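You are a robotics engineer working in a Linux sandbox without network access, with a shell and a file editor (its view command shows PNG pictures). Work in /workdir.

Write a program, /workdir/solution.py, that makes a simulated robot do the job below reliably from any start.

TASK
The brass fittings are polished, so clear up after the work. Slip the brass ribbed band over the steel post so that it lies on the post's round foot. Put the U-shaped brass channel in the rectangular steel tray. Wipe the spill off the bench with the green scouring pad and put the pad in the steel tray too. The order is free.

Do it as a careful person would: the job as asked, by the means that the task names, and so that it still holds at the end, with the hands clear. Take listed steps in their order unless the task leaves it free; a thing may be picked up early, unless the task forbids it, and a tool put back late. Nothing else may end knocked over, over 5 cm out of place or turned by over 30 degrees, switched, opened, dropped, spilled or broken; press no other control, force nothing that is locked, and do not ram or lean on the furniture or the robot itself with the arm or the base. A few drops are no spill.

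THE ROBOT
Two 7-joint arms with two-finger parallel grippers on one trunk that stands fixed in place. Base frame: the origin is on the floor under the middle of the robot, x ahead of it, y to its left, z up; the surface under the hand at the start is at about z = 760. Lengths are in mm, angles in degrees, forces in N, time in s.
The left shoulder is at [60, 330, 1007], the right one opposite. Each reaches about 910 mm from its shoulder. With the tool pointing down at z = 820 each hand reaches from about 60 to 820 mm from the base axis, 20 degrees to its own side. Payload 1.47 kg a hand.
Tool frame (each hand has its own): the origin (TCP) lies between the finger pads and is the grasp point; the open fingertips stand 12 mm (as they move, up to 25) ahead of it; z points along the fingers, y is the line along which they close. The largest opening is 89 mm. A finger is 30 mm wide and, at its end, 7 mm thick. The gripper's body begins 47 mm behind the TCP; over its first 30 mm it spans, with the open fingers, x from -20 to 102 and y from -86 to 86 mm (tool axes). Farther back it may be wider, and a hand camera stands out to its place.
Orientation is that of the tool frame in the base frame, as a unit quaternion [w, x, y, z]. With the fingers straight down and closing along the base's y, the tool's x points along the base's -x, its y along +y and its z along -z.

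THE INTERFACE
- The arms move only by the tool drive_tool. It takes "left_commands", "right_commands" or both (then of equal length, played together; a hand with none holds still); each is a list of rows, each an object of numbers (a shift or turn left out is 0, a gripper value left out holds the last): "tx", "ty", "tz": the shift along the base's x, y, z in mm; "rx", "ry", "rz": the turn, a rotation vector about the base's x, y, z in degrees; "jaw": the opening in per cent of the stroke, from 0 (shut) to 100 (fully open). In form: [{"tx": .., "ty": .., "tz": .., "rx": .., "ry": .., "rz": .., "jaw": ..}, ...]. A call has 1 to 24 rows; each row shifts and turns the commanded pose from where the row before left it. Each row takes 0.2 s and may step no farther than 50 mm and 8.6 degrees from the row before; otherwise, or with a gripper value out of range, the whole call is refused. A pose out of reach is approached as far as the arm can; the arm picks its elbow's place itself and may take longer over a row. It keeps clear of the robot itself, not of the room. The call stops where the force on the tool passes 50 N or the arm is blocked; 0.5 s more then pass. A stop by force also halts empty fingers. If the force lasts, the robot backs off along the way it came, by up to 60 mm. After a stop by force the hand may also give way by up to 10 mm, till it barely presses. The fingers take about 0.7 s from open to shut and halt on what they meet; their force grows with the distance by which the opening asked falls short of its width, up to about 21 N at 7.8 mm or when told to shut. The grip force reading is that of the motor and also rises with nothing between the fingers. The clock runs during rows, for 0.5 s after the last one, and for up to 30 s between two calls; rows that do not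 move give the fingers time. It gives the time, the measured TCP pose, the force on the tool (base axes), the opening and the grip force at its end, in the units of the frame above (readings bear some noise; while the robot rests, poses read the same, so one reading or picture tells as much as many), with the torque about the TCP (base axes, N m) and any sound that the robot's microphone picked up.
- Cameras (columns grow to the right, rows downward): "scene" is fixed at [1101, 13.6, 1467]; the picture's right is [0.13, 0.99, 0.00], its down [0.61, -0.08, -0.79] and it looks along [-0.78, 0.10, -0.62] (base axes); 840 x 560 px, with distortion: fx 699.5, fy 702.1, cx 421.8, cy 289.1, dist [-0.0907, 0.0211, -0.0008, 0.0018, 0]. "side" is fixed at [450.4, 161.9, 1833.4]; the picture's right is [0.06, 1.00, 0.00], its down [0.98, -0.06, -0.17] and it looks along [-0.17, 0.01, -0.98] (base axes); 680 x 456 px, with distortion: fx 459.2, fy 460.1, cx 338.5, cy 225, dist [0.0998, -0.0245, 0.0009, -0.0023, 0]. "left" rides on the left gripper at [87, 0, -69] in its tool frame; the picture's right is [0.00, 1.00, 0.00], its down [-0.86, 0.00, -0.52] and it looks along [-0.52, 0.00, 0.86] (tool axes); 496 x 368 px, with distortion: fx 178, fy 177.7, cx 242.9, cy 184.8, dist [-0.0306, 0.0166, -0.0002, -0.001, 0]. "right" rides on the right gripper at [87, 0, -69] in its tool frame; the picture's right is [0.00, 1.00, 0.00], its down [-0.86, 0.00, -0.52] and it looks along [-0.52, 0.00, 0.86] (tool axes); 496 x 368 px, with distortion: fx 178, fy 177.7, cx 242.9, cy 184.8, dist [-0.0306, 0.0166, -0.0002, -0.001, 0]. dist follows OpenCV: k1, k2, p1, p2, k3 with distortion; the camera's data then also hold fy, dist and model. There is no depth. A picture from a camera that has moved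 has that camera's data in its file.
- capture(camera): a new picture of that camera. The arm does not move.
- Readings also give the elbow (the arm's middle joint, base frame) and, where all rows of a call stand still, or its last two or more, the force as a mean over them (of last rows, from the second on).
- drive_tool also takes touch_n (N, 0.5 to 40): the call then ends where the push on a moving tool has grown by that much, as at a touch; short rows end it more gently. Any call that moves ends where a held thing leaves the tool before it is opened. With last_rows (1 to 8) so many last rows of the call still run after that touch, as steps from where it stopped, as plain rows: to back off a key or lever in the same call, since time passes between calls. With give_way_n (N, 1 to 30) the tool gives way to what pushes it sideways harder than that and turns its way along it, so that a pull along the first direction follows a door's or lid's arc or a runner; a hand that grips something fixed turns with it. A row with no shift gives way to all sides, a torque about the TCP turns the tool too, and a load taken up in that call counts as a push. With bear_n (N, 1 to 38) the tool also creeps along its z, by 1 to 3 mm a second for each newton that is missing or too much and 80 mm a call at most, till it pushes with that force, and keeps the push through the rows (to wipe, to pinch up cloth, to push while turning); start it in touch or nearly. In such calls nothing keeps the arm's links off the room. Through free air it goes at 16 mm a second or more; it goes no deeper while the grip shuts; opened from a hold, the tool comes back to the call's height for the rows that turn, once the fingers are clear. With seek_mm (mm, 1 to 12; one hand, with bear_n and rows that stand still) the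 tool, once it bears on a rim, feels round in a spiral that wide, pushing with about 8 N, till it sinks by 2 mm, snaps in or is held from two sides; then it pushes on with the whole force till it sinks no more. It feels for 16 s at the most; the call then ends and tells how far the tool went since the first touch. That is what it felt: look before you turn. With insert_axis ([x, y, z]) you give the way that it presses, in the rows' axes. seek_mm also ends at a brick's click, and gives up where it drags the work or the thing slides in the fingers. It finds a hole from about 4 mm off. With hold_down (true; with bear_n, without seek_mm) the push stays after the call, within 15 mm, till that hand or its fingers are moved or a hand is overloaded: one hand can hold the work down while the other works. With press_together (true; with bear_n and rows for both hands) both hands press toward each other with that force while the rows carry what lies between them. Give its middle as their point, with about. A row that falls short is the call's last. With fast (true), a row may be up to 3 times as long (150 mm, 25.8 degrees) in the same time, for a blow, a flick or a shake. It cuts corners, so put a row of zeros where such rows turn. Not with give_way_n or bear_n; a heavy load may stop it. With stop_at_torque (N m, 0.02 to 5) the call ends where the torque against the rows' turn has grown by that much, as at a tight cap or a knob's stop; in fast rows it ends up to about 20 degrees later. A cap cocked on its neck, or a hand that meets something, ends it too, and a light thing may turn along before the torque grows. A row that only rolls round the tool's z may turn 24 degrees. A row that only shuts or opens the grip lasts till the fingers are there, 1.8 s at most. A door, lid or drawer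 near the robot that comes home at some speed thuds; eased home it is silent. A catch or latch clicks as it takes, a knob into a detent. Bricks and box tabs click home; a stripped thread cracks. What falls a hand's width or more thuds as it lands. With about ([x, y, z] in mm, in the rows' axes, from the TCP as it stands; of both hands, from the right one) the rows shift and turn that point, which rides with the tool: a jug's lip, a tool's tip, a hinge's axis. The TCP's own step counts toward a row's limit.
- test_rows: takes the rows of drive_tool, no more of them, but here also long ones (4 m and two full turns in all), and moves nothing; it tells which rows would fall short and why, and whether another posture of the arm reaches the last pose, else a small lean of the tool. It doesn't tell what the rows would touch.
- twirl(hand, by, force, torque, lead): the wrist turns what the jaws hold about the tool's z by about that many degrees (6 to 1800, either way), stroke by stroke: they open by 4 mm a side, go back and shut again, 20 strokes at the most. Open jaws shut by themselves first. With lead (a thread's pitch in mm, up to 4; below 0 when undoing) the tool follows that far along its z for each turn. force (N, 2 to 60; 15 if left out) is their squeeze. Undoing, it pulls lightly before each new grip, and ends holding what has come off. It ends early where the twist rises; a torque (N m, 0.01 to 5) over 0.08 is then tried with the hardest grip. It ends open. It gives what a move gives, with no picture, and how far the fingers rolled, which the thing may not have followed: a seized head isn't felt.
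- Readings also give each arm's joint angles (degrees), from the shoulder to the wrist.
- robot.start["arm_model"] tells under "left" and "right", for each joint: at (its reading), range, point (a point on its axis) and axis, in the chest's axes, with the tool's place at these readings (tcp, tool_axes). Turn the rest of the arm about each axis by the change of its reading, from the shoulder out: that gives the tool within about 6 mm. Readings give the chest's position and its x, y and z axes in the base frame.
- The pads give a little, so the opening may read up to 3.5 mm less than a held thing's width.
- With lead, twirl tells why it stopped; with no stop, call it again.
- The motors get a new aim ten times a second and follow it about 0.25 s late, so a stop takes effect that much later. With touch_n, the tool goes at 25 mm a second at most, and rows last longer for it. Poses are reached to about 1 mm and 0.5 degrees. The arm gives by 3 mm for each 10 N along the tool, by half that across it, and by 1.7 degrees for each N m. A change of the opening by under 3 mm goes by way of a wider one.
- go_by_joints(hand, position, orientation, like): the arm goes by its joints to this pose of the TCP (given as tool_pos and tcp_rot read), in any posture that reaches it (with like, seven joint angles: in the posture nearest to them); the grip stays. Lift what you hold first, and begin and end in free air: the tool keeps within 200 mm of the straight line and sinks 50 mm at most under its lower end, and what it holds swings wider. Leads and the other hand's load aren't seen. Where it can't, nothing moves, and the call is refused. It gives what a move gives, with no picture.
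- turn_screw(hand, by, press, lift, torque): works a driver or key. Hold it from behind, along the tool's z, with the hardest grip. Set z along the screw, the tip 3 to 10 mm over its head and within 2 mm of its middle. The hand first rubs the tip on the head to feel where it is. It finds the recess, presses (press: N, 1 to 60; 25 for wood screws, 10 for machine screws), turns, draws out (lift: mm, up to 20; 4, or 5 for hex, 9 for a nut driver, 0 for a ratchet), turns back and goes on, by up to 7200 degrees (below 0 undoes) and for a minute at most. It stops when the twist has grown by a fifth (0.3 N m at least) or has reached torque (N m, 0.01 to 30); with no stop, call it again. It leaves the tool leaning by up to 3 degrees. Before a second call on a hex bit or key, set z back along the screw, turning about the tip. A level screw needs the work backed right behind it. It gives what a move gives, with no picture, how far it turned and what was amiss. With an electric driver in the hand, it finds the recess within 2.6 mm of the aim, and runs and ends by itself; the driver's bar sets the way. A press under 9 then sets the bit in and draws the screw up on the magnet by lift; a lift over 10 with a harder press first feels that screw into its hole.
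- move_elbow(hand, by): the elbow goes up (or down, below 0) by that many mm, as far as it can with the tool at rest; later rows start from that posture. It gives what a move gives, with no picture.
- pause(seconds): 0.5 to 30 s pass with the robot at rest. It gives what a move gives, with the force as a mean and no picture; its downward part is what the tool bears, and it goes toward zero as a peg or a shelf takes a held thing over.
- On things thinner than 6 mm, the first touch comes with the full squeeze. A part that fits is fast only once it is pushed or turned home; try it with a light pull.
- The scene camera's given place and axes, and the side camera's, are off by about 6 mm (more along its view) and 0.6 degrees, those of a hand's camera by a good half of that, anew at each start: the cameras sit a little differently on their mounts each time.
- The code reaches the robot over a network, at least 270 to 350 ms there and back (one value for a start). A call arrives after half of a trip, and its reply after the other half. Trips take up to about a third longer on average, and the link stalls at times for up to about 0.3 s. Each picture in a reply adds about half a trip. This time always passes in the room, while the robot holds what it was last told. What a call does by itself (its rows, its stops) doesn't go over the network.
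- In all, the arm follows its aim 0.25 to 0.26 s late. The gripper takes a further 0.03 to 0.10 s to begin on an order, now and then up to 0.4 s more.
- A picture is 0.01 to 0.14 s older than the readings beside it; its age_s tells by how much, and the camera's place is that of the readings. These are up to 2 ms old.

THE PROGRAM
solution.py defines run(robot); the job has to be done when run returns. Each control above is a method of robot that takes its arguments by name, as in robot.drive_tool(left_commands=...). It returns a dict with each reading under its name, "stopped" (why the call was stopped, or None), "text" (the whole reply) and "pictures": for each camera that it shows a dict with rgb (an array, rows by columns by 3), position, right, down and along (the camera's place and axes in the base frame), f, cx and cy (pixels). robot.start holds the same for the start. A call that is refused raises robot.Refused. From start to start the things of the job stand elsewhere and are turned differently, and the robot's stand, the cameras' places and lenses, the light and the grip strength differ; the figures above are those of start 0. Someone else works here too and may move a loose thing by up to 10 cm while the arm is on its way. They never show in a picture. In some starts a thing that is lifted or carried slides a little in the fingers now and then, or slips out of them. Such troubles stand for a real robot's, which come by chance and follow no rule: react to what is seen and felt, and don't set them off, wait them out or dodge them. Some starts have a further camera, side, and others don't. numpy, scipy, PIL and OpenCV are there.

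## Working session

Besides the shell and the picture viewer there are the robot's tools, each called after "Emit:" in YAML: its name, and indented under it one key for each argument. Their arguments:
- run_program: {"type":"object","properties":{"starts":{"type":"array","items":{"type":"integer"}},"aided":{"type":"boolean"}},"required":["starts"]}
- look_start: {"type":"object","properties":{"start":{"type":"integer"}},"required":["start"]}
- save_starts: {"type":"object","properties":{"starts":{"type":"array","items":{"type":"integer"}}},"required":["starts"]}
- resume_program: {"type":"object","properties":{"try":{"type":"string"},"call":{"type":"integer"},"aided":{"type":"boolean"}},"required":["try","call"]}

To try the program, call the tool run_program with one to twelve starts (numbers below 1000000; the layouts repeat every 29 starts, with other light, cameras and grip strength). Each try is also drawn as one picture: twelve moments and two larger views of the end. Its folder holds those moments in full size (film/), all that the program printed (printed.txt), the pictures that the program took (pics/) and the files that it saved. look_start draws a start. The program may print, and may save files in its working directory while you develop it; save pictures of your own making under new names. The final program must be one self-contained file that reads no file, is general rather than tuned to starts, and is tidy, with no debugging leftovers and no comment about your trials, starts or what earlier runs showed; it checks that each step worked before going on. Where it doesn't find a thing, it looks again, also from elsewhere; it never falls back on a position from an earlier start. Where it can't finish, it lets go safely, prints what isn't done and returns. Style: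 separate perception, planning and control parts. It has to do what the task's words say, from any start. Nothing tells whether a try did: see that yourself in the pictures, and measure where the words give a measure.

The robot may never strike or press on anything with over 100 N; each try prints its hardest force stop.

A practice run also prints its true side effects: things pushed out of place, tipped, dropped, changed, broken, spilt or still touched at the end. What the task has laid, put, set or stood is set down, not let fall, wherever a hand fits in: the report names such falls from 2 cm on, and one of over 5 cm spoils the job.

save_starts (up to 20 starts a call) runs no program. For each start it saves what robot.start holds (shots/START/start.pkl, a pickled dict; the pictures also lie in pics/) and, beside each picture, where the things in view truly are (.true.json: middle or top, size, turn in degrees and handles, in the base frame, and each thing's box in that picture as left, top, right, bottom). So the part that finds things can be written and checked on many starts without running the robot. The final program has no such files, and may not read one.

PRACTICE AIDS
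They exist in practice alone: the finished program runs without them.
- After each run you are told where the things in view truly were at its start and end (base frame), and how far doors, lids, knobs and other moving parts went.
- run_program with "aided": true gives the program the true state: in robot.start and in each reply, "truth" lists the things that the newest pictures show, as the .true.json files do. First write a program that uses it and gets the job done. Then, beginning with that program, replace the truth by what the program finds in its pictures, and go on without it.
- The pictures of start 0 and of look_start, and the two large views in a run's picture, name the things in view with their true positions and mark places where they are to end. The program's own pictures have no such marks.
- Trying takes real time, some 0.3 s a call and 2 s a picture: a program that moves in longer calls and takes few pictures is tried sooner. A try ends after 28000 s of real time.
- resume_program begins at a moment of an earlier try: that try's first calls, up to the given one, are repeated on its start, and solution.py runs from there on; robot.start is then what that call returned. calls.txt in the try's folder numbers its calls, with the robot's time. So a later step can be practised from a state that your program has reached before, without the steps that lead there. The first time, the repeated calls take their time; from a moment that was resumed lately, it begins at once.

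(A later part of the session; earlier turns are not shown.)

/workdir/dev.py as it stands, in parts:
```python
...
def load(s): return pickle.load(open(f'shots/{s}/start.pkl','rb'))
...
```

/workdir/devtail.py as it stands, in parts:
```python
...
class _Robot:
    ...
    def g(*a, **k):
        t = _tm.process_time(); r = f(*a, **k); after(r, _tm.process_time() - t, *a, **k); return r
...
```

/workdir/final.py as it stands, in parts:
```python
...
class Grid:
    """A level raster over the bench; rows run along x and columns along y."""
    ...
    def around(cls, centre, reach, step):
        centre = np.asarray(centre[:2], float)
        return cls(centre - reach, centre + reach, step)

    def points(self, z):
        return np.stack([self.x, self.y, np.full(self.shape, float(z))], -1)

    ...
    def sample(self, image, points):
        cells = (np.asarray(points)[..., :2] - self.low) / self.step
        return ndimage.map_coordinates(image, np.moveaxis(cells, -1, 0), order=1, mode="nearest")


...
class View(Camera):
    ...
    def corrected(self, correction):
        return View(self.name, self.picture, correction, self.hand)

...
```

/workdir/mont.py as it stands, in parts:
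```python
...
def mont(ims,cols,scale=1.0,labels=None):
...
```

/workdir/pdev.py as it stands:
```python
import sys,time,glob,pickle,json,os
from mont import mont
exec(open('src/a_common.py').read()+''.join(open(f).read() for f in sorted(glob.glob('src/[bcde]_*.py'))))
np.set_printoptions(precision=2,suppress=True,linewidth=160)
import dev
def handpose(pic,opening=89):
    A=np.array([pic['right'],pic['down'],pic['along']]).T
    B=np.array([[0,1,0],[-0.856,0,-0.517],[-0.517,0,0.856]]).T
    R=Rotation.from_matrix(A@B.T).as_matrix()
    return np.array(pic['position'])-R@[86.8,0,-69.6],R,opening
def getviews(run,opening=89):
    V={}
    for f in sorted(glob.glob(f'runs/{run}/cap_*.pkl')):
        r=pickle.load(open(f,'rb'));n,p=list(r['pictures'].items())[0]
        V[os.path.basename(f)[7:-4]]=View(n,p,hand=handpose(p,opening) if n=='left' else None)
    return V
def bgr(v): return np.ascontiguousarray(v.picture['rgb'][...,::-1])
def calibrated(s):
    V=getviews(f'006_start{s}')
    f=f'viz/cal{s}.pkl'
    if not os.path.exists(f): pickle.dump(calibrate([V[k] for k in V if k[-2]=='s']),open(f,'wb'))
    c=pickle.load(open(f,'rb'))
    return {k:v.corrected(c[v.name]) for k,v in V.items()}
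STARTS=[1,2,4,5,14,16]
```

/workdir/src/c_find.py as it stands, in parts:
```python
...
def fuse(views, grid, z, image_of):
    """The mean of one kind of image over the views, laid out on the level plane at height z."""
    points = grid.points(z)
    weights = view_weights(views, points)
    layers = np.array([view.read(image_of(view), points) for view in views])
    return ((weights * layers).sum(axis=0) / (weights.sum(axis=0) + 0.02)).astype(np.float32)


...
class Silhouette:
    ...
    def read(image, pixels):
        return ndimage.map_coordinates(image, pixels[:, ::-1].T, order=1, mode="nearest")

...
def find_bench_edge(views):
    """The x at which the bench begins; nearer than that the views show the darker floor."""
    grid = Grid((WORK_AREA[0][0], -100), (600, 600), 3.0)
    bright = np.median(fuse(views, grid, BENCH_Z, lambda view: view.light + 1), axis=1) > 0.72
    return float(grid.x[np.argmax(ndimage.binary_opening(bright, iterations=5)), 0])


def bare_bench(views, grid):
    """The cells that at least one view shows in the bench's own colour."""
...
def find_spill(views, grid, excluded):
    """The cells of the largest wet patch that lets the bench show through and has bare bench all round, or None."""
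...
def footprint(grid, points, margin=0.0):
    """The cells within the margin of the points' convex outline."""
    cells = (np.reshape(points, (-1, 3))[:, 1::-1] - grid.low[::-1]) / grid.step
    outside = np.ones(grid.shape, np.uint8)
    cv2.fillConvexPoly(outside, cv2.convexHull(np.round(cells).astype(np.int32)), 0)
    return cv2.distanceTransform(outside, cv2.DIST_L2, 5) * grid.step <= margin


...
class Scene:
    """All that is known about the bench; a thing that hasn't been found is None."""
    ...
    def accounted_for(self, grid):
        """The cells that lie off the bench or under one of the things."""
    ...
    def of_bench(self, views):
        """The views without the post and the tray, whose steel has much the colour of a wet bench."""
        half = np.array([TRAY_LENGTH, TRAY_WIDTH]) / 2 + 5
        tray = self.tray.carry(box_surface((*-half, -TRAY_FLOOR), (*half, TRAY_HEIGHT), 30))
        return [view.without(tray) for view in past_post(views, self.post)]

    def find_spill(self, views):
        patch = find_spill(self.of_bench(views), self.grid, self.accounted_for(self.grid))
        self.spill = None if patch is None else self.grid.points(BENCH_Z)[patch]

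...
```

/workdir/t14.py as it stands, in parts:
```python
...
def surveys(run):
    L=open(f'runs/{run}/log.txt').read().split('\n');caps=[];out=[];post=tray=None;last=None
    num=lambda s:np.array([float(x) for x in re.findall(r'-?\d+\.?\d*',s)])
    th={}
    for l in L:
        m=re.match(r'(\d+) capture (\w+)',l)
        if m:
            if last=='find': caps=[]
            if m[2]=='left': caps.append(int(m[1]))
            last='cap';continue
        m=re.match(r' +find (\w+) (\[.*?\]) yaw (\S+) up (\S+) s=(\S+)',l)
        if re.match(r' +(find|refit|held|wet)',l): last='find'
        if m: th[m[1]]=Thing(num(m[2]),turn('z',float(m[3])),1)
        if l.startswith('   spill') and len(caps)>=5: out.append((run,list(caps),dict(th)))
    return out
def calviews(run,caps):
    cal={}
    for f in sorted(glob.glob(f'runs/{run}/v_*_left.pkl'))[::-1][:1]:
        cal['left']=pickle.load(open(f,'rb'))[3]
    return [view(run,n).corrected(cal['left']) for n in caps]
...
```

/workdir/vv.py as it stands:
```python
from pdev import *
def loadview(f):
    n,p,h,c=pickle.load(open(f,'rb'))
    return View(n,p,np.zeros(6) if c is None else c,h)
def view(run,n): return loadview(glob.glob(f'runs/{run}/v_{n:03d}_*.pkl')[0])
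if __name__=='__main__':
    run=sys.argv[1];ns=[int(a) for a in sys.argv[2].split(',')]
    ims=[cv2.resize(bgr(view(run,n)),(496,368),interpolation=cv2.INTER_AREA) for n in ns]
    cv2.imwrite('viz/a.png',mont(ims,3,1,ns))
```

Emit:
run_program:
  starts: [68,69,70,71,72,73,74,75,76,77]
  aided: false

```text
start 68: the program ran to its end; ended at 315 s after 150 calls; force stops 0; side effects: none; picture: runs/018_start68/film.png
truly, at the start (base frame, mm): brass ribbed band middle [459.0, 405.0, 775.0], turned -59.0 degrees; ring post top [600.0, 90.0, 766.0], turned -90.0 degrees; brass channel middle [567.0, 282.0, 780.0], turned 92.0 degrees; steel tray middle [513.0, -164.0, 780.0], turned 120.0 degrees; scouring pad middle [719.0, 419.0, 765.0]; steel tray top [513.0, -164.0, 764.0], turned 30.0 degrees; ring post middle [600.0, 90.0, 843.0], turned -90.0 degrees; stone chip middle [748.0, 316.0, 767.0], turned -33.0 degrees; angle iron middle [749.0, 241.0, 777.0], turned 171.0 degrees; stone chip middle [760.0, 280.0, 768.0], turned -59.0 degrees; stone chip middle [768.0, 332.0, 764.0], turned -17.0 degrees; stone chip middle [759.0, 459.0, 765.0], turned -161.0 degrees; scrap plate middle [746.0, 158.0, 761.0], turned -90.0 degrees; stone chip middle [795.0, 309.0, 763.0], turned 16.0 degrees
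truly, at the end (base frame, mm): brass ribbed band middle [601.0, 91.0, 781.0], turned -64.0 degrees; ring post top [600.0, 90.0, 766.0], turned -90.0 degrees; brass channel middle [484.0, -111.0, 784.0], turned -60.0 degrees; steel tray middle [513.0, -164.0, 780.0], turned 120.0 degrees; scouring pad middle [534.0, -215.0, 772.0]; steel tray top [513.0, -164.0, 764.0], turned 30.0 degrees; stone chip middle [758.0, 394.0, 763.0], turned -125.0 degrees; stone chip middle [759.0, 459.0, 764.0], turned -164.0 degrees; stone chip middle [748.0, 316.0, 767.0], turned -33.0 degrees; stone chip middle [768.0, 332.0, 764.0], turned -17.0 degrees; stone chip middle [760.0, 280.0, 768.0], turned -59.0 degrees; angle iron middle [749.0, 241.0, 777.0], turned 171.0 degrees; ring post middle [600.0, 90.0, 843.0], turned -90.0 degrees; stone chip middle [801.0, 358.0, 763.0], turned -40.0 degrees; stone chip middle [795.0, 309.0, 763.0], turned 16.0 degrees; stone chip middle [815.0, 415.0, 762.0], turned -72.0 degrees
The job is done.

start 69: the program ran to its end; ended at 314 s after 144 calls; force stops 0; side effects: none; picture: runs/018_start69/film.png
truly, at the start (base frame, mm): brass ribbed band middle [554.0, 586.0, 775.0], turned -67.0 degrees; ring post top [550.0, 90.0, 766.0], turned -90.0 degrees; brass channel middle [539.0, 213.0, 780.0], turned -65.0 degrees; steel tray middle [425.0, -147.0, 780.0], turned 55.0 degrees; scouring pad middle [670.0, 419.0, 765.0]; steel tray top [425.0, -147.0, 764.0], turned -35.0 degrees; ring post middle [550.0, 90.0, 843.0], turned -90.0 degrees; stone chip middle [698.0, 315.0, 767.0], turned -33.0 degrees; angle iron middle [699.0, 241.0, 777.0], turned 171.0 degrees; stone chip middle [710.0, 280.0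, 768.0], turned -59.0 degrees; stone chip middle [708.0, 394.0, 763.0], turned -125.0 degrees; stone chip middle [718.0, 332.0, 764.0], turned -17.0 degrees; rusty plate middle [696.0, 68.0, 761.0], turned -90.0 degrees
truly, at the end (base frame, mm): brass ribbed band middle [550.0, 91.0, 781.0], turned -70.0 degrees; ring post top [550.0, 90.0, 766.0], turned -90.0 degrees; brass channel middle [462.0, -97.0, 784.0], turned -125.0 degrees; steel tray middle [425.0, -147.0, 780.0], turned 55.0 degrees; scouring pad middle [405.0, -190.0, 771.0]; steel tray top [425.0, -147.0, 764.0], turned -35.0 degrees; stone chip middle [708.0, 394.0, 763.0], turned -125.0 degrees; stone chip middle [708.0, 460.0, 764.0], turned -169.0 degrees; stone chip middle [698.0, 315.0, 767.0], turned -33.0 degrees; stone chip middle [718.0, 332.0, 764.0], turned -17.0 degrees; stone chip middle [710.0, 280.0, 768.0], turned -59.0 degrees; stone chip middle [751.0, 358.0, 763.0], turned -40.0 degrees; angle iron middle [699.0, 241.0, 777.0], turned 171.0 degrees; stone chip middle [765.0, 415.0, 762.0], turned -72.0 degrees; stone chip middle [745.0, 309.0, 763.0], turned 16.0 degrees; stone chip middle [767.0, 329.0, 763.0], turned -1.0 degrees
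The job is done.

start 70: the program ran to its end; ended at 319 s after 158 calls; force stops 0; side effects: none; picture: runs/018_start70/film.png
truly, at the start (base frame, mm): brass ribbed band middle [608.0, 405.0, 775.0], turned 8.0 degrees; ring post top [600.0, 140.0, 766.0], turned -90.0 degrees; brass channel middle [427.0, 483.0, 780.0], turned 161.0 degrees; steel tray middle [492.0, -93.0, 780.0], turned 44.0 degrees; scouring pad middle [720.0, 469.0, 765.0]; steel tray top [492.0, -93.0, 764.0], turned -46.0 degrees; ring post middle [600.0, 140.0, 843.0], turned -90.0 degrees; stone chip middle [748.0, 365.0, 767.0], turned -33.0 degrees; stone chip middle [758.0, 444.0, 763.0], turned -125.0 degrees; rusty plate middle [746.0, 117.0, 761.0], turned -90.0 degrees; stone chip middle [759.0, 508.0, 765.0], turned -161.0 degrees
truly, at the end (base frame, mm): brass ribbed band middle [599.0, 144.0, 781.0], turned 24.0 degrees; ring post top [600.0, 140.0, 766.0], turned -90.0 degrees; brass channel middle [451.0, -137.0, 784.0], turned -135.0 degrees; steel tray middle [492.0, -93.0, 780.0], turned 44.0 degrees; scouring pad middle [527.0, -70.0, 772.0]; steel tray top [492.0, -93.0, 764.0], turned -46.0 degrees; stone chip middle [748.0, 365.0, 767.0], turned -33.0 degrees; ring post middle [600.0, 140.0, 843.0], turned -90.0 degrees; stone chip middle [758.0, 444.0, 763.0], turned -125.0 degrees; stone chip middle [760.0, 330.0, 768.0], turned -59.0 degrees; stone chip middle [768.0, 382.0, 764.0], turned -17.0 degrees; stone chip middle [759.0, 510.0, 764.0], turned -166.0 degrees; angle iron middle [749.0, 291.0, 777.0], turned 171.0 degrees; stone chip middle [801.0, 408.0, 763.0], turned -40.0 degrees; stone chip middle [795.0, 359.0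, 763.0], turned 16.0 degrees; stone chip middle [799.0, 327.0, 765.0], turned -80.0 degrees
The job is done.

start 71: the program ran to its end; ended at 330 s after 151 calls; force stops 0; side effects: none; picture: runs/018_start71/film.png
truly, at the start (base frame, mm): brass ribbed band middle [481.0, 548.0, 775.0], turned -23.0 degrees; ring post top [500.0, 90.0, 766.0], turned -90.0 degrees; brass channel middle [456.0, 281.0, 780.0], turned -167.0 degrees; steel tray middle [398.0, -182.0, 780.0], turned 143.0 degrees; scouring pad middle [620.0, 419.0, 765.0]; steel tray top [398.0, -182.0, 764.0], turned 53.0 degrees; ring post middle [500.0, 90.0, 843.0], turned -90.0 degrees; rusty plate middle [646.0, 68.0, 761.0], turned -90.0 degrees; polish tin middle [650.0, -290.0, 774.0], turned -90.0 degrees; cement flake middle [745.0, 20.0, 762.0], turned 29.0 degrees; stone chip middle [648.0, 315.0, 767.0], turned -33.0 degrees; stone chip middle [658.0, 394.0, 763.0], turned -125.0 degrees; scrap plate middle [646.0, 158.0, 761.0], turned -90.0 degrees; stone chip middle [659.0, 458.0, 765.0], turned -161.0 degrees; stone chip middle [668.0, 332.0, 764.0], turned -17.0 degrees; stone chip middle [660.0, 280.0, 768.0], turned -59.0 degrees
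truly, at the end (base frame, mm): brass ribbed band middle [500.0, 92.0, 781.0], turned -33.0 degrees; ring post top [500.0, 90.0, 766.0], turned -90.0 degrees; brass channel middle [354.0, -145.0, 784.0], turned 142.0 degrees; steel tray middle [398.0, -182.0, 780.0], turned 143.0 degrees; scouring pad middle [444.0, -223.0, 771.0]; steel tray top [398.0, -182.0, 764.0], turned 53.0 degrees; stone chip middle [658.0, 394.0, 763.0], turned -125.0 degrees; stone chip middle [658.0, 461.0, 764.0], turned -170.0 degrees; stone chip middle [648.0, 315.0, 767.0], turned -33.0 degrees; stone chip middle [668.0, 332.0, 764.0], turned -17.0 degrees; stone chip middle [660.0, 280.0, 768.0], turned -59.0 degrees; stone chip middle [701.0, 358.0, 763.0], turned -40.0 degrees; stone chip middle [715.0, 415.0, 762.0], turned -72.0 degrees; stone chip middle [695.0, 309.0, 763.0], turned 16.0 degrees; angle iron middle [649.0, 241.0, 777.0], turned 171.0 degrees; stone chip middle [717.0, 329.0, 763.0], turned -1.0 degrees
The job is done.

start 72: the program ran to its end; ended at 315 s after 146 calls; force stops 0; side effects: none; picture: runs/018_start72/film.png
truly, at the start (base frame, mm): brass ribbed band middle [556.0, 479.0, 775.0], turned 85.0 degrees; ring post top [550.0, 90.0, 766.0], turned -90.0 degrees; brass channel middle [530.0, 208.0, 780.0], turned -49.0 degrees; steel tray middle [472.0, -130.0, 780.0], turned 163.0 degrees; scouring pad middle [669.0, 419.0, 765.0]; steel tray top [472.0, -130.0, 764.0], turned 73.0 degrees; ring post middle [550.0, 90.0, 843.0], turned -90.0 degrees; rusty plate middle [696.0, 68.0, 761.0], turned -90.0 degrees; scrap plate middle [696.0, 158.0, 761.0], turned -90.0 degrees; cement flake middle [794.0, 20.0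, 762.0], turned 29.0 degrees; angle iron middle [699.0, 241.0, 777.0], turned 171.0 degrees; polish tin middle [700.0, -290.0, 774.0], turned -90.0 degrees
truly, at the end (base frame, mm): brass ribbed band middle [549.0, 91.0, 781.0], turned 80.0 degrees; ring post top [550.0, 90.0, 766.0], turned -90.0 degrees; brass channel middle [417.0, -111.0, 784.0], turned -17.0 degrees; steel tray middle [472.0, -130.0, 780.0], turned 163.0 degrees; scouring pad middle [528.0, -154.0, 771.0]; steel tray top [472.0, -130.0, 764.0], turned 73.0 degrees; stone chip middle [708.0, 394.0, 763.0], turned -125.0 degrees; stone chip middle [709.0, 460.0, 764.0], turned -166.0 degrees; stone chip middle [698.0, 316.0, 767.0], turned -33.0 degrees; stone chip middle [718.0, 332.0, 764.0], turned -17.0 degrees; stone chip middle [710.0, 280.0, 768.0], turned -59.0 degrees; stone chip middle [751.0, 358.0, 763.0], turned -40.0 degrees; angle iron middle [699.0, 241.0, 777.0], turned 171.0 degrees; stone chip middle [765.0, 415.0, 762.0], turned -72.0 degrees; stone chip middle [745.0, 309.0, 763.0], turned 16.0 degrees; stone chip middle [767.0, 329.0, 763.0], turned -1.0 degrees
The job is done.

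start 73: the program ran to its end; ended at 363 s after 165 calls; force stops 0; side effects: none; picture: runs/018_start73/film.png
truly, at the start (base frame, mm): brass ribbed band middle [305.0, 287.0, 775.0], turned 88.0 degrees; ring post top [500.0, 90.0, 766.0], turned -90.0 degrees; brass channel middle [407.0, 489.0, 780.0], turned 32.0 degrees; steel tray middle [413.0, -159.0, 780.0], turned 100.0 degrees; scouring pad middle [619.0, 419.0, 765.0]; steel tray top [413.0, -159.0, 764.0], turned 10.0 degrees; ring post middle [500.0, 90.0, 843.0], turned -90.0 degrees; rusty plate middle [646.0, 68.0, 761.0], turned -90.0 degrees; scrap plate middle [646.0, 158.0, 761.0], turned -90.0 degrees; angle iron middle [649.0, 241.0, 777.0], turned 171.0 degrees; cement flake middle [776.0, 100.0, 762.0], turned 13.0 degrees; cement flake middle [770.0, 125.0, 761.0], turned 40.0 degrees; polish tin middle [650.0, -290.0, 774.0], turned -90.0 degrees; cement flake middle [798.0, 46.0, 762.0], turned 48.0 degrees; stone chip middle [660.0, 280.0, 768.0], turned -59.0 degrees; cement flake middle [808.0, 10.0, 761.0], turned 71.0 degrees
truly, at the end (base frame, mm): brass ribbed band middle [501.0, 92.0, 781.0], turned 93.0 degrees; ring post top [500.0, 90.0, 766.0], turned -90.0 degrees; brass channel middle [406.0, -98.0, 784.0], turned -80.0 degrees; steel tray middle [413.0, -159.0, 780.0], turned 100.0 degrees; scouring pad middle [418.0, -217.0, 772.0]; steel tray top [413.0, -159.0, 764.0], turned 10.0 degrees; stone chip middle [658.0, 394.0, 763.0], turned -125.0 degrees; stone chip middle [658.0, 460.0, 764.0], turned -167.0 degrees; stone chip middle [648.0, 316.0, 767.0], turned -33.0 degrees; stone chip middle [668.0, 332.0, 764.0], turned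 -17.0 degrees; stone chip middle [660.0, 280.0, 768.0], turned -59.0 degrees; stone chip middle [701.0, 358.0, 763.0], turned -40.0 degrees; stone chip middle [695.0, 309.0, 763.0], turned 16.0 degrees; angle iron middle [649.0, 241.0, 777.0], turned 171.0 degrees; stone chip middle [717.0, 329.0, 763.0], turned -1.0 degrees; stone chip middle [699.0, 277.0, 765.0], turned -80.0 degrees
The job is done.

start 74: the program ran to its end; ended at 332 s after 153 calls; force stops 0; side effects: none; picture: runs/018_start74/film.png
truly, at the start (base frame, mm): brass ribbed band middle [377.0, 577.0, 775.0], turned -160.0 degrees; ring post top [550.0, 90.0, 766.0], turned -90.0 degrees; brass channel middle [565.0, 200.0, 780.0], turned 85.0 degrees; steel tray middle [453.0, -157.0, 780.0], turned -69.0 degrees; scouring pad middle [669.0, 419.0, 765.0]; steel tray top [453.0, -157.0, 764.0], turned -159.0 degrees; ring post middle [550.0, 90.0, 843.0], turned -90.0 degrees
truly, at the end (base frame, mm): brass ribbed band middle [549.0, 95.0, 781.0], turned -165.0 degrees; ring post top [550.0, 90.0, 766.0], turned -90.0 degrees; brass channel middle [434.0, -98.0, 784.0], turned -70.0 degrees; steel tray middle [453.0, -157.0, 780.0], turned -69.0 degrees; scouring pad middle [465.0, -201.0, 771.0]; steel tray top [453.0, -157.0, 764.0], turned -159.0 degrees; stone chip middle [708.0, 394.0, 763.0], turned -125.0 degrees; stone chip middle [709.0, 460.0, 764.0], turned -165.0 degrees; stone chip middle [698.0, 316.0, 767.0], turned -33.0 degrees; stone chip middle [718.0, 332.0, 764.0], turned -17.0 degrees; stone chip middle [710.0, 280.0, 768.0], turned -59.0 degrees; stone chip middle [751.0, 358.0, 763.0], turned -40.0 degrees; angle iron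 middle [699.0, 241.0, 777.0], turned 171.0 degrees; stone chip middle [765.0, 415.0, 762.0], turned -72.0 degrees; stone chip middle [745.0, 309.0, 763.0], turned 16.0 degrees; stone chip middle [767.0, 329.0, 763.0], turned -1.0 degrees
The job is done.

start 75: the program ran to its end; ended at 327 s after 154 calls; force stops 0; side effects: none; picture: runs/018_start75/film.png
truly, at the start (base frame, mm): brass ribbed band middle [505.0, 634.0, 775.0], turned -173.0 degrees; ring post top [550.0, 90.0, 766.0], turned -90.0 degrees; brass channel middle [455.0, 387.0, 780.0], turned -140.0 degrees; steel tray middle [419.0, -120.0, 780.0], turned 78.0 degrees; scouring pad middle [670.0, 419.0, 765.0]; steel tray top [419.0, -120.0, 764.0], turned -12.0 degrees; ring post middle [550.0, 90.0, 843.0], turned -90.0 degrees
truly, at the end (base frame, mm): brass ribbed band middle [550.0, 93.0, 781.0], turned 176.0 degrees; ring post top [550.0, 90.0, 766.0], turned -90.0 degrees; brass channel middle [434.0, -62.0, 784.0], turned 78.0 degrees; steel tray middle [419.0, -120.0, 780.0], turned 78.0 degrees; scouring pad middle [410.0, -176.0, 771.0]; steel tray top [419.0, -120.0, 764.0], turned -12.0 degrees; stone chip middle [708.0, 394.0, 763.0], turned -125.0 degrees; stone chip middle [709.0, 460.0, 764.0], turned -168.0 degrees; stone chip middle [698.0, 315.0, 767.0], turned -33.0 degrees; stone chip middle [718.0, 332.0, 764.0], turned -17.0 degrees; stone chip middle [710.0, 280.0, 768.0], turned -59.0 degrees; angle iron middle [699.0, 241.0, 777.0], turned 171.0 degrees; stone chip middle [745.0, 309.0, 763.0], turned 16.0 degrees; stone chip middle [767.0, 329.0, 763.0], turned -1.0 degrees; stone chip middle [749.0, 277.0, 765.0], turned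 -80.0 degrees; ring post middle [550.0, 90.0, 843.0], turned -90.0 degrees
The job is done.

start 76: the program ran to its end; ended at 351 s after 165 calls; force stops 0; side effects: none; picture: runs/018_start76/film.png
truly, at the start (base frame, mm): brass ribbed band middle [440.0, 405.0, 775.0], turned 159.0 degrees; ring post top [550.0, 90.0, 766.0], turned -90.0 degrees; brass channel middle [550.0, 387.0, 780.0], turned 11.0 degrees; steel tray middle [477.0, -156.0, 780.0], turned 66.0 degrees; scouring pad middle [670.0, 419.0, 765.0]; steel tray top [477.0, -156.0, 764.0], turned -24.0 degrees; ring post middle [550.0, 90.0, 843.0], turned -90.0 degrees
truly, at the end (base frame, mm): brass ribbed band middle [551.0, 90.0, 781.0], turned 154.0 degrees; ring post top [550.0, 90.0, 766.0], turned -90.0 degrees; brass channel middle [502.0, -99.0, 784.0], turned 67.0 degrees; steel tray middle [477.0, -156.0, 780.0], turned 66.0 degrees; scouring pad middle [466.0, -204.0, 773.0]; steel tray top [477.0, -156.0, 764.0], turned -24.0 degrees; stone chip middle [708.0, 394.0, 763.0], turned -125.0 degrees; stone chip middle [709.0, 460.0, 764.0], turned -166.0 degrees; stone chip middle [698.0, 315.0, 767.0], turned -33.0 degrees; stone chip middle [718.0, 332.0, 764.0], turned -17.0 degrees; stone chip middle [710.0, 280.0, 768.0], turned -59.0 degrees; stone chip middle [751.0, 358.0, 763.0], turned -40.0 degrees; angle iron middle [699.0, 241.0, 777.0], turned 171.0 degrees; stone chip middle [765.0, 415.0, 762.0], turned -72.0 degrees; stone chip middle [745.0, 309.0, 763.0], turned 16.0 degrees; stone chip middle [767.0, 329.0, 763.0], turned -1.0 degrees
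The job is done.

start 77: the program ran to its end; ended at 312 s after 150 calls; force stops 0; side effects: none; picture: runs/018_start77/film.png
truly, at the start (base frame, mm): brass ribbed band middle [491.0, 473.0, 775.0], turned -32.0 degrees; ring post top [500.0, 40.0, 766.0], turned -90.0 degrees; brass channel middle [319.0, 293.0, 780.0], turned -178.0 degrees; steel tray middle [383.0, -210.0, 780.0], turned 116.0 degrees; scouring pad middle [620.0, 369.0, 765.0]; steel tray top [383.0, -210.0, 764.0], turned 26.0 degrees; ring post middle [500.0, 40.0, 843.0], turned -90.0 degrees; stone chip middle [659.0, 408.0, 765.0], turned -161.0 degrees; stone chip middle [658.0, 344.0, 763.0], turned -125.0 degrees; rusty plate middle [646.0, 18.0, 761.0], turned -90.0 degrees; stone chip middle [648.0, 265.0, 767.0], turned -33.0 degrees; stone chip middle [617.0, 617.0, 763.0], turned 69.0 degrees; stone chip middle [668.0, 282.0, 764.0], turned -17.0 degrees; stone chip middle [715.0, 365.0, 762.0], turned -72.0 degrees; stone chip middle [701.0, 308.0, 763.0], turned -40.0 degrees; sheet offcut middle [603.0, 652.0, 761.0], turned -90.0 degrees
truly, at the end (base frame, mm): brass ribbed band middle [500.0, 40.0, 781.0], turned -46.0 degrees; ring post top [500.0, 40.0, 766.0], turned -90.0 degrees; brass channel middle [357.0, -156.0, 784.0], turned 117.0 degrees; steel tray middle [383.0, -210.0, 780.0], turned 116.0 degrees; scouring pad middle [396.0, -248.0, 773.0]; steel tray top [383.0, -210.0, 764.0], turned 26.0 degrees; stone chip middle [657.0, 416.0, 764.0], turned 178.0 degrees; stone chip middle [658.0, 344.0, 763.0], turned -125.0 degrees; stone chip middle [648.0, 265.0, 767.0], turned -33.0 degrees; stone chip middle [668.0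, 282.0, 764.0], turned -17.0 degrees; stone chip middle [617.0, 617.0, 763.0], turned 69.0 degrees; stone chip middle [715.0, 365.0, 762.0], turned -72.0 degrees; stone chip middle [701.0, 308.0, 763.0], turned -40.0 degrees; stone chip middle [660.0, 230.0, 768.0], turned -59.0 degrees; stone chip middle [641.0, 628.0, 764.0], turned -32.0 degrees; sheet offcut middle [603.0, 652.0, 761.0], turned -90.0 degrees
The job is done.
```

```bash
cd /workdir && ls runs/018_start77 | grep -v "^v_" ; ls runs/018_start77/film; cat runs/018_start77/printed.txt | head; grep -n "plan_pad_grasp" -A14 runs/018_start77/log.txt | cut -c1-210; grep -n "plan_pad_grasp" -A14 runs/018_start68/log.txt | cut -c1-210
```

```text
calls.txt
film
film.png
log.txt
pics
printed.txt
solution.py
00_0s.png
01_21s.png
02_50s.png
03_77s.png
04_95s.png
05_107s.png
06_131s.png
07_156s.png
08_192s.png
09_243s.png
10_276s.png
11_312s.png
The job is done.
108:   plan_pad_grasp [0.1s] Grasp(name='pad', pose=Pose(([609. , 371.2, 790.4]), yaw=-101.88865089416504, tilt=0.0), opening=44.0, width=10.5)
109-80 t=171 drive 1  [49.438202247191015] [619.8 401.1 991. ] F [ 0.8  0.4 -0.9] op 43.5 0.0 [-12  17   5  91  -1  71  88] 
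110-81 t=172 drive 3   [611.4 374.5 990.7] F [ 0.3  0.2 -0.3] op 43.5 0.0 [-11  15   8  94  -2  70  75] 
111-82 t=174 drive 4   [610.6 375.6 859.9] F [ 0.6 -0.5  0.4] op 43.5 0.0 [-13  22   9 106  -4  51  76] 
112-83 t=175 drive 3   [610.3 374.4 842.8] F [ 0.5 -0.5  0.1] op 43.5 0.1 [-13  24   9 107  -4  49  76] 
113-84 t=177 drive 2   [608.5 370.6 844.2] F [ 0.1 -0.1  0.3] op 43.5 0.1 [-12  24   9 107  -5  50  77] 
114-85 t=178 drive 2   [609.4 370.2 843.1] F [0.7 0.4 0. ] op 43.5 0.0 [-12  24   9 107  -5  50  77] 
115-86 capture left
116-   find_pad [620.7 371.8 763.5] yaw -12 up 1.00 s=0.90
117-87 t=181 drive 9 {'touch_n': 4.0}  [609.  372.2 800.1] F [ 0.3  0.5 -0.5] op 43.5 0.1 [-12  28   8 109  -5  44  77] 
118-88 t=184 drive 14 {'touch_n': 4.0}  [610.4 370.4 789.9] F [-0.1 -0.5  0.8] op 43.5 0.0 [-11  29   8 109  -6  43  78] stopped in row 9 (left hand): the force on the tool changed by as much as was asked; the 
119-89 t=187 drive 7 {'bear_n': 8.0} [0] [612.4 370.6 791.1] F [ 1.  -1.6  8.6] op 10.5 27.4 [-11  29   8 109  -6  42  78] 
120-90 t=189 drive 7   [608.8 371.8 870.7] F [-0.1  0.6 -0.4] op 9.8 25.1 [-11  21   8 106  -4  53  77] 
121-91 t=190 drive 4   [609.  371.8 870.7] F [-1.   0.2 -0.6] op 9.8 24.5 [-11  21   8 106  -4  53  77] 
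122-92 t=192 drive 2   [610.5 369.9 875.1] F [-0.8 -0.5  0.1] op 9.8 25.0 [-11  21   8 105  -3  54  76] 
106:   plan_pad_grasp [0.0s] Grasp(name='pad', pose=Pose(([708. , 422.2, 790.4]), yaw=-101.56013488769531, tilt=0.0), opening=44.0, width=10.5)
107-78 t=168 drive 1  [49.438202247191015] [696.1 444.6 992.1] F [-0.2 -0.9  0. ] op 43.5 0.1 [-10  38  -1  59   1  83  86] 
108-79 t=170 drive 4   [703.1 421.7 991.4] F [-0.5 -0.3  0.1] op 43.5 0.0 [-9 39  2 57 -1 84 70] 
109-80 t=172 drive 4   [705.4 421.2 857.5] F [ 0.5 -0.3  0.4] op 43.5 0.0 [-10  42   4  74  -2  64  71] 
110-81 t=173 drive 3   [706.9 422.  844.3] F [ 0.3 -0.1  0.3] op 43.5 0.0 [-10  44   4  74  -2  62  71] 
111-82 t=174 drive 2   [707.9 422.2 843.2] F [ 0.6 -0.7  0.1] op 43.5 0.1 [-10  44   3  75  -3  62  72] 
112-83 capture left
113-   find_pad [719.5 423.  763.5] yaw -12 up 1.00 s=0.92
114-84 t=177 drive 9 {'touch_n': 4.0}  [708.4 422.5 798.3] F [-0.5  0.   0.7] op 43.5 0.0 [-10  47   3  76  -3  57  72] 
115-85 t=180 drive 14 {'touch_n': 4.0}  [709.9 422.5 789.9] F [-0.4 -0.6  1.2] op 43.5 0.5 [-10  48   3  76  -3  56  72] stopped in row 10 (left hand): the force on the tool changed by as much as was asked; the
116-86 t=183 drive 7 {'bear_n': 8.0} [0] [712.2 421.9 792.7] F [ 0.1 -0.7  8.7] op 9.6 27.5 [-10  48   3  76  -2  55  71] 
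117-87 t=186 drive 7   [708.3 422.5 868.1] F [ 0.1 -1.4 -0.5] op 8.6 26.3 [-10  42   2  73  -2  65  71] 
118-88 t=187 drive 4   [708.3 422.3 867.9] F [-0.1 -0.6 -0.7] op 8.6 25.9 [-10  42   2  73  -2  65  71] 
119-89 t=188 drive 2   [709.6 422.1 874.8] F [-0.2 -0.5 -0.8] op 8.6 25.8 [-10  42   2  72  -2  66  72] 
120-   plan_inspection [0.1s] [Pose(([466.5, 154.8, 905. ]), yaw=-89.99999999999999, tilt=0.0), Pose(([466.5,  54.8, 905. ]), yaw=-90.0, tilt=0.0)]
```

View /workdir/runs/018_start77/film.png

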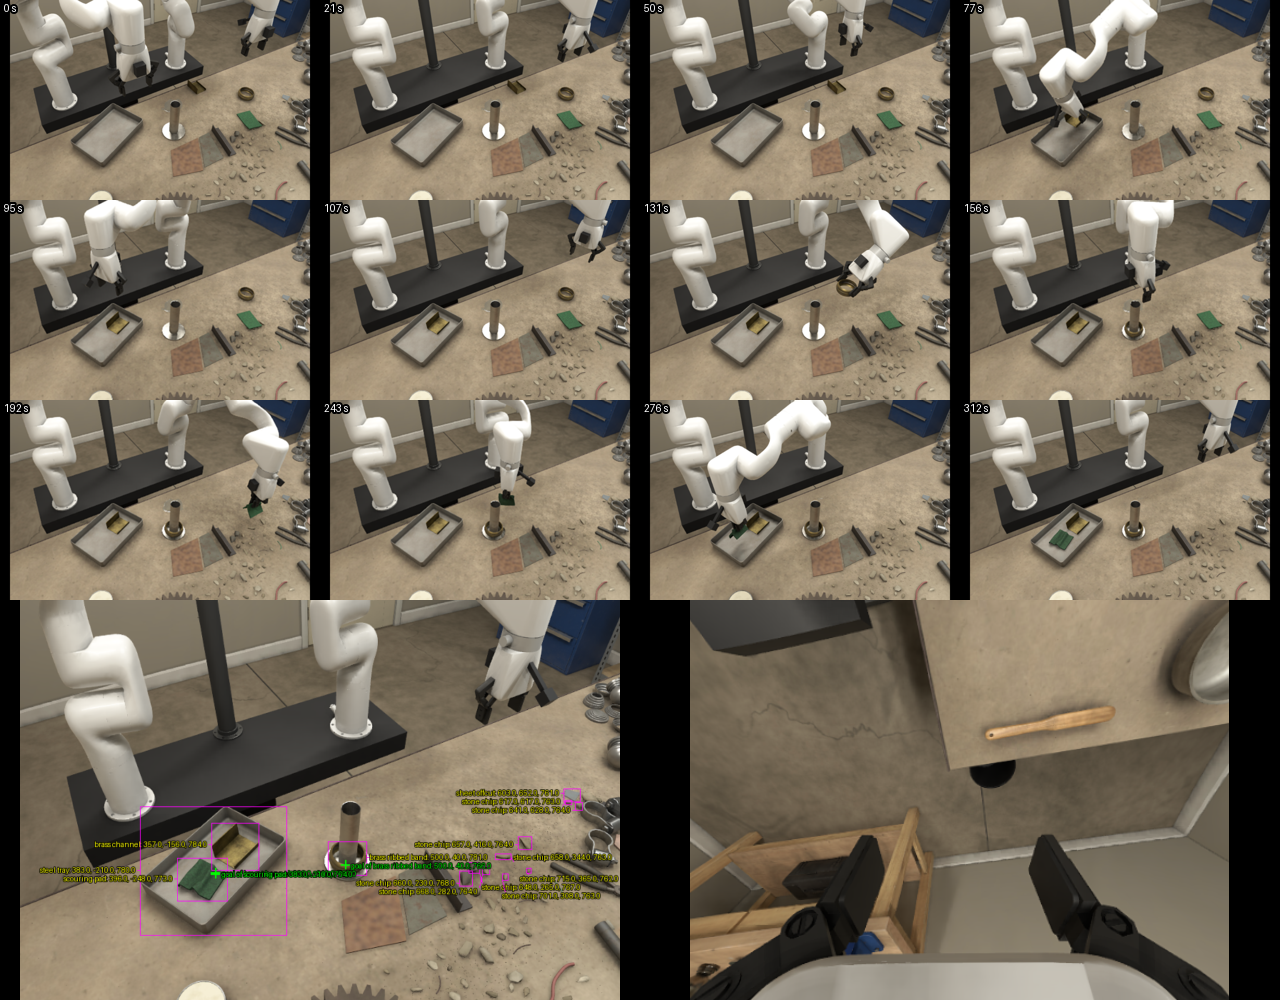

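```bash
cd /workdir && cat > t19.py <<'E'
from vv import *
import re
ims=[];labs=[]
for run in sys.argv[1:]:
    L=open(f'runs/{run}/log.txt').read()
    i=L.index('plan_pad_grasp'); pad=np.array([float(x) for x in re.search(r'find_pad \[(.*?)\]',L[i:])[1].split()])
    caps=[int(x) for x in re.findall(r'(\d+) capture left',L)]
    n=int(re.search(r'(\d+) capture left',L[i:])[1]); k=caps.index(n)
    for m in (caps[k-2],caps[k-1],n,caps[-5]):
        v=view(run,m); g=Grid.around(pad,90,0.4)
        im=v.read(bgr(v),g.points(765)); ims.append(np.clip(im*1.4,0,255).astype(np.uint8)); labs.append(f'{run}:{m}')
cv2.imwrite('viz/a.png',mont(ims,4,1,labs))
E
python3 t19.py 018_start77 018_start68
```

```text
(no output)
```

View /workdir/viz/a.png

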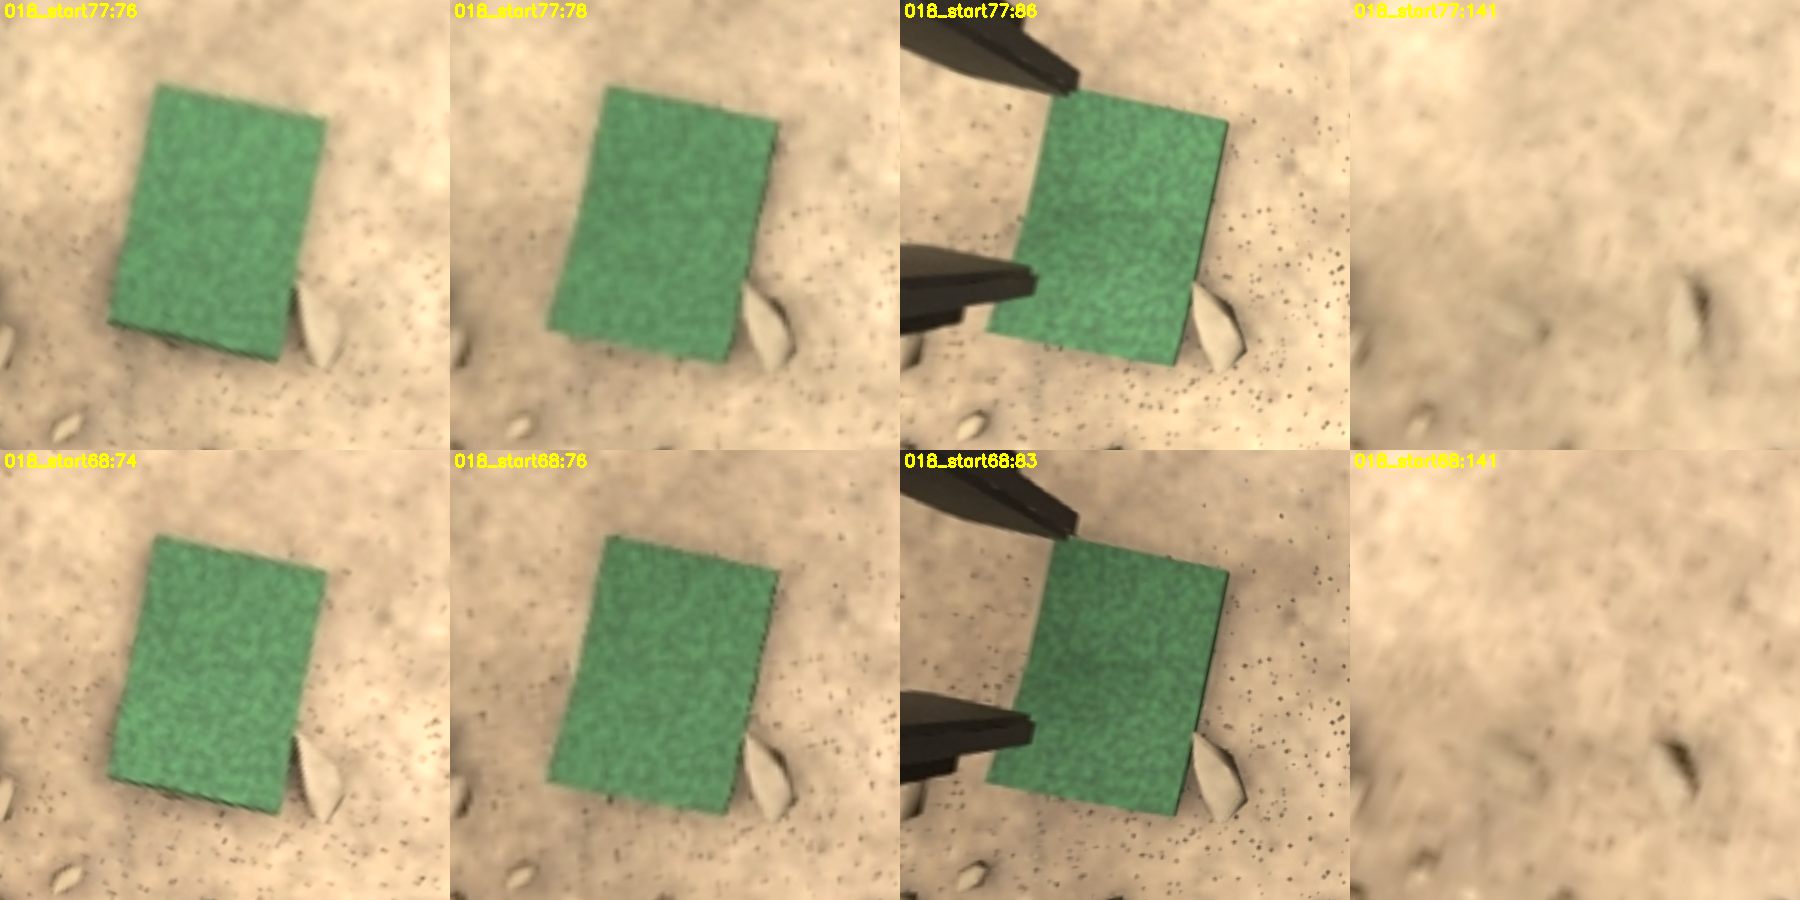

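```bash
cd /workdir && sed -n 84,94p runs/018_start77/calls.txt | cut -c1-250; cat > solution.py <<'E'
def chips(robot, label):
    r = robot.capture(camera="scene")
    t = r.get("truth") or []
    r = robot.capture(camera="left")
    t += r.get("truth") or []
    print(label, sorted({(tuple(x["centre"]), x.get("yaw")) for x in t if x["name"] == "stone chip" and "centre" in x and x["centre"][0] < 690 and 330 < x["centre"][1] < 450}),
          [x["centre"] for x in t if x["name"] == "scouring pad" and "centre" in x][:1])
def run(robot):
    chips(robot, "before")
    r = robot.drive_tool(left_commands=[{}] * 3 + [{"jaw": 0}] + [{}] * 3, bear_n=8.0)
    print(r["left_tool_pos"], r["left_opening"])
    chips(robot, "pinched")
    robot.drive_tool(left_commands=[{"tz": 11}] * 7)
    chips(robot, "lifted")
E
```

```text
84 176.6 s drive_tool
85 177.8 s drive_tool
86 178.1 s capture
87 180.8 s drive_tool
88 183.5 s drive_tool
89 186.7 s drive_tool
90 188.9 s drive_tool
91 190.5 s drive_tool
92 191.7 s drive_tool
93 195.5 s drive_tool
94 195.8 s capture
```

Emit:
resume_program:
  try: "018_start77"
  call: 88
  aided: true

```text
start 77: the program ran to its end; ended at 189 s after 8 calls; force stops 0; side effects: scourer is still touched; scourer was laid on the spill, not wiped over it; picture: runs/019_start77/film.png
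truly, at the start (base frame, mm): brass ribbed band middle [491.0, 473.0, 775.0], turned -32.0 degrees; ring post top [500.0, 40.0, 766.0], turned -90.0 degrees; brass channel middle [319.0, 293.0, 780.0], turned -178.0 degrees; steel tray middle [383.0, -210.0, 780.0], turned 116.0 degrees; scouring pad middle [620.0, 369.0, 765.0]; steel tray top [383.0, -210.0, 764.0], turned 26.0 degrees; ring post middle [500.0, 40.0, 843.0], turned -90.0 degrees; stone chip middle [659.0, 408.0, 765.0], turned -161.0 degrees; stone chip middle [658.0, 344.0, 763.0], turned -125.0 degrees; rusty plate middle [646.0, 18.0, 761.0], turned -90.0 degrees; stone chip middle [648.0, 265.0, 767.0], turned -33.0 degrees; stone chip middle [617.0, 617.0, 763.0], turned 69.0 degrees; stone chip middle [668.0, 282.0, 764.0], turned -17.0 degrees; stone chip middle [715.0, 365.0, 762.0], turned -72.0 degrees; stone chip middle [701.0, 308.0, 763.0], turned -40.0 degrees; sheet offcut middle [603.0, 652.0, 761.0], turned -90.0 degrees
truly, at the end (base frame, mm): brass ribbed band middle [501.0, 39.0, 781.0], turned -47.0 degrees; ring post top [500.0, 40.0, 766.0], turned -90.0 degrees; brass channel middle [356.0, -156.0, 784.0], turned 117.0 degrees; steel tray middle [383.0, -210.0, 780.0], turned 116.0 degrees; scouring pad middle [613.0, 373.0, 828.0]; steel tray top [383.0, -210.0, 764.0], turned 26.0 degrees; stone chip middle [658.0, 344.0, 763.0], turned -125.0 degrees; stone chip middle [657.0, 416.0, 764.0], turned 178.0 degrees; stone chip middle [715.0, 365.0, 762.0], turned -72.0 degrees; stone chip middle [668.0, 282.0, 764.0], turned -17.0 degrees; stone chip middle [648.0, 265.0, 767.0], turned -33.0 degrees; stone chip middle [701.0, 308.0, 763.0], turned -40.0 degrees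; stone chip middle [717.0, 279.0, 763.0], turned -1.0 degrees; stone chip middle [695.0, 259.0, 763.0], turned 16.0 degrees; stone chip middle [660.0, 230.0, 768.0], turned -59.0 degrees; stone chip middle [699.0, 227.0, 765.0], turned -80.0 degrees
before [((658.0, 344.0, 763.0), -125.0), ((659.0, 409.0, 765.0), -162.0)] [[619.0, 369.0, 765.0]]
[612.3, 371.3, 791.6] 10.4
pinched [((657.0, 413.0, 764.0), -175.0), ((658.0, 344.0, 763.0), -125.0)] [[619.0, 372.0, 767.0]]
lifted [((657.0, 416.0, 764.0), 178.0), ((658.0, 344.0, 763.0), -125.0)] [[613.0, 374.0, 828.0]]
```

```bash
cd /workdir && cat > exp.py <<'E'
import numpy as np
def chips(robot, label):
    r = robot.capture(camera="scene")
    t = r.get("truth") or []
    r = robot.capture(camera="left")
    t += r.get("truth") or []
    print(label, sorted({(tuple(x["centre"]), x.get("yaw")) for x in t if x["name"] == "stone chip" and "centre" in x and x["centre"][0] < 690 and 330 < x["centre"][1] < 450}),
          [x["centre"] for x in t if x["name"] == "scouring pad" and "centre" in x][:1])
def run(robot):
    d = np.array([np.cos(np.radians(WAY)), np.sin(np.radians(WAY))]) * DIST / 5
    r = robot.drive_tool(left_commands=[{}] * 3 + [{"tx": d[0], "ty": d[1]}] * 5, bear_n=BEAR)
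    print(r["left_tool_pos"], r["left_opening"])
    chips(robot, "drawn")
    r = robot.drive_tool(left_commands=[{}] * 3 + [{"jaw": 0}] + [{}] * 3, bear_n=8.0)
    print(r["left_tool_pos"], r["left_opening"])
    chips(robot, "pinched")
    robot.drive_tool(left_commands=[{"tz": 11}] * 7)
    chips(robot, "lifted")
E
(cat exp.py; echo "WAY, DIST, BEAR = -176, 35, 4.0") > solution.py
```

```text
(no output)
```

Emit:
resume_program:
  try: "018_start77"
  call: 88
  aided: true

```text
start 77: the program ran to its end; ended at 192 s after 9 calls; force stops 0; side effects: scourer is still touched; scourer was laid on the spill, not wiped over it; picture: runs/020_start77/film.png
truly, at the start (base frame, mm): brass ribbed band middle [491.0, 473.0, 775.0], turned -32.0 degrees; ring post top [500.0, 40.0, 766.0], turned -90.0 degrees; brass channel middle [319.0, 293.0, 780.0], turned -178.0 degrees; steel tray middle [383.0, -210.0, 780.0], turned 116.0 degrees; scouring pad middle [620.0, 369.0, 765.0]; steel tray top [383.0, -210.0, 764.0], turned 26.0 degrees; ring post middle [500.0, 40.0, 843.0], turned -90.0 degrees; stone chip middle [659.0, 408.0, 765.0], turned -161.0 degrees; stone chip middle [658.0, 344.0, 763.0], turned -125.0 degrees; rusty plate middle [646.0, 18.0, 761.0], turned -90.0 degrees; stone chip middle [648.0, 265.0, 767.0], turned -33.0 degrees; stone chip middle [617.0, 617.0, 763.0], turned 69.0 degrees; stone chip middle [668.0, 282.0, 764.0], turned -17.0 degrees; stone chip middle [715.0, 365.0, 762.0], turned -72.0 degrees; stone chip middle [701.0, 308.0, 763.0], turned -40.0 degrees; sheet offcut middle [603.0, 652.0, 761.0], turned -90.0 degrees
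truly, at the end (base frame, mm): brass ribbed band middle [501.0, 39.0, 781.0], turned -47.0 degrees; ring post top [500.0, 40.0, 766.0], turned -90.0 degrees; brass channel middle [356.0, -156.0, 784.0], turned 117.0 degrees; steel tray middle [383.0, -210.0, 780.0], turned 116.0 degrees; scouring pad middle [579.0, 371.0, 829.0]; steel tray top [383.0, -210.0, 764.0], turned 26.0 degrees; stone chip middle [658.0, 344.0, 763.0], turned -125.0 degrees; stone chip middle [659.0, 409.0, 764.0], turned -163.0 degrees; stone chip middle [648.0, 265.0, 767.0], turned -33.0 degrees; stone chip middle [668.0, 282.0, 764.0], turned -17.0 degrees; stone chip middle [701.0, 308.0, 763.0], turned -40.0 degrees; stone chip middle [715.0, 365.0, 762.0], turned -72.0 degrees; stone chip middle [660.0, 230.0, 768.0], turned -59.0 degrees; stone chip middle [695.0, 259.0, 763.0], turned 16.0 degrees; stone chip middle [717.0, 279.0, 763.0], turned -1.0 degrees; stone chip middle [699.0, 227.0, 765.0], turned -80.0 degrees
[575.8, 369.5, 789.5] 43.7
drawn [((658.0, 344.0, 763.0), -125.0), ((659.0, 409.0, 764.0), -163.0)] [[585.0, 367.0, 763.0]]
[576.5, 368.9, 791.0] 10.9
pinched [((658.0, 344.0, 763.0), -125.0), ((659.0, 409.0, 764.0), -163.0)] [[584.0, 369.0, 766.0]]
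lifted [((658.0, 344.0, 763.0), -125.0), ((659.0, 409.0, 764.0), -163.0)] [[579.0, 371.0, 829.0]]
```

```bash
cd /workdir && cat > t20.py <<'E'
from t14 import *
def scene_of(run):
    run,caps,th=surveys(run)[0]
    V=calviews(run,caps)
    cs=pickle.load(open(sorted(glob.glob(f'runs/{run}/v_*_scene.pkl'))[-1],'rb'))[3]
    V.append(loadview(glob.glob(f'runs/{run}/v_{caps[-1]+1:03d}_scene.pkl')[0]).corrected(cs))
    s=Scene.__new__(Scene);s.things={**dict.fromkeys(Scene.LEAST_SCORE),**th}
    s.edge=find_bench_edge(V[:-1]);s.find_spill(V[:-1])
    foreign = ~bare_bench(s.of_bench(V), s.grid) & ~s.accounted_for(s.grid) & ~footprint(s.grid, s.spill, 10)
    s.clutter = ndimage.binary_opening(foreign, iterations=1)
    return s,V
if __name__=='__main__':
    ims=[]
    for run in sys.argv[1:]:
        s,V=scene_of(run);g=Grid.around(s.things['pad'].position,140,0.7)
        im=np.stack([fuse(V,g,762,lambda v:bgr(v)[...,k].astype(np.float32)) for k in range(3)],-1)
        c=s.grid.sample(s.clutter.astype(np.float32),g.points(760))>0.5
        im[c,2]=255; ims.append(np.clip(im,0,255).astype(np.uint8))
    cv2.imwrite('viz/a.png',mont(ims,4,1,sys.argv[1:]))
E
python3 t20.py 018_start77 018_start68 018_start70 018_start73
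```

```text
(no output)
```

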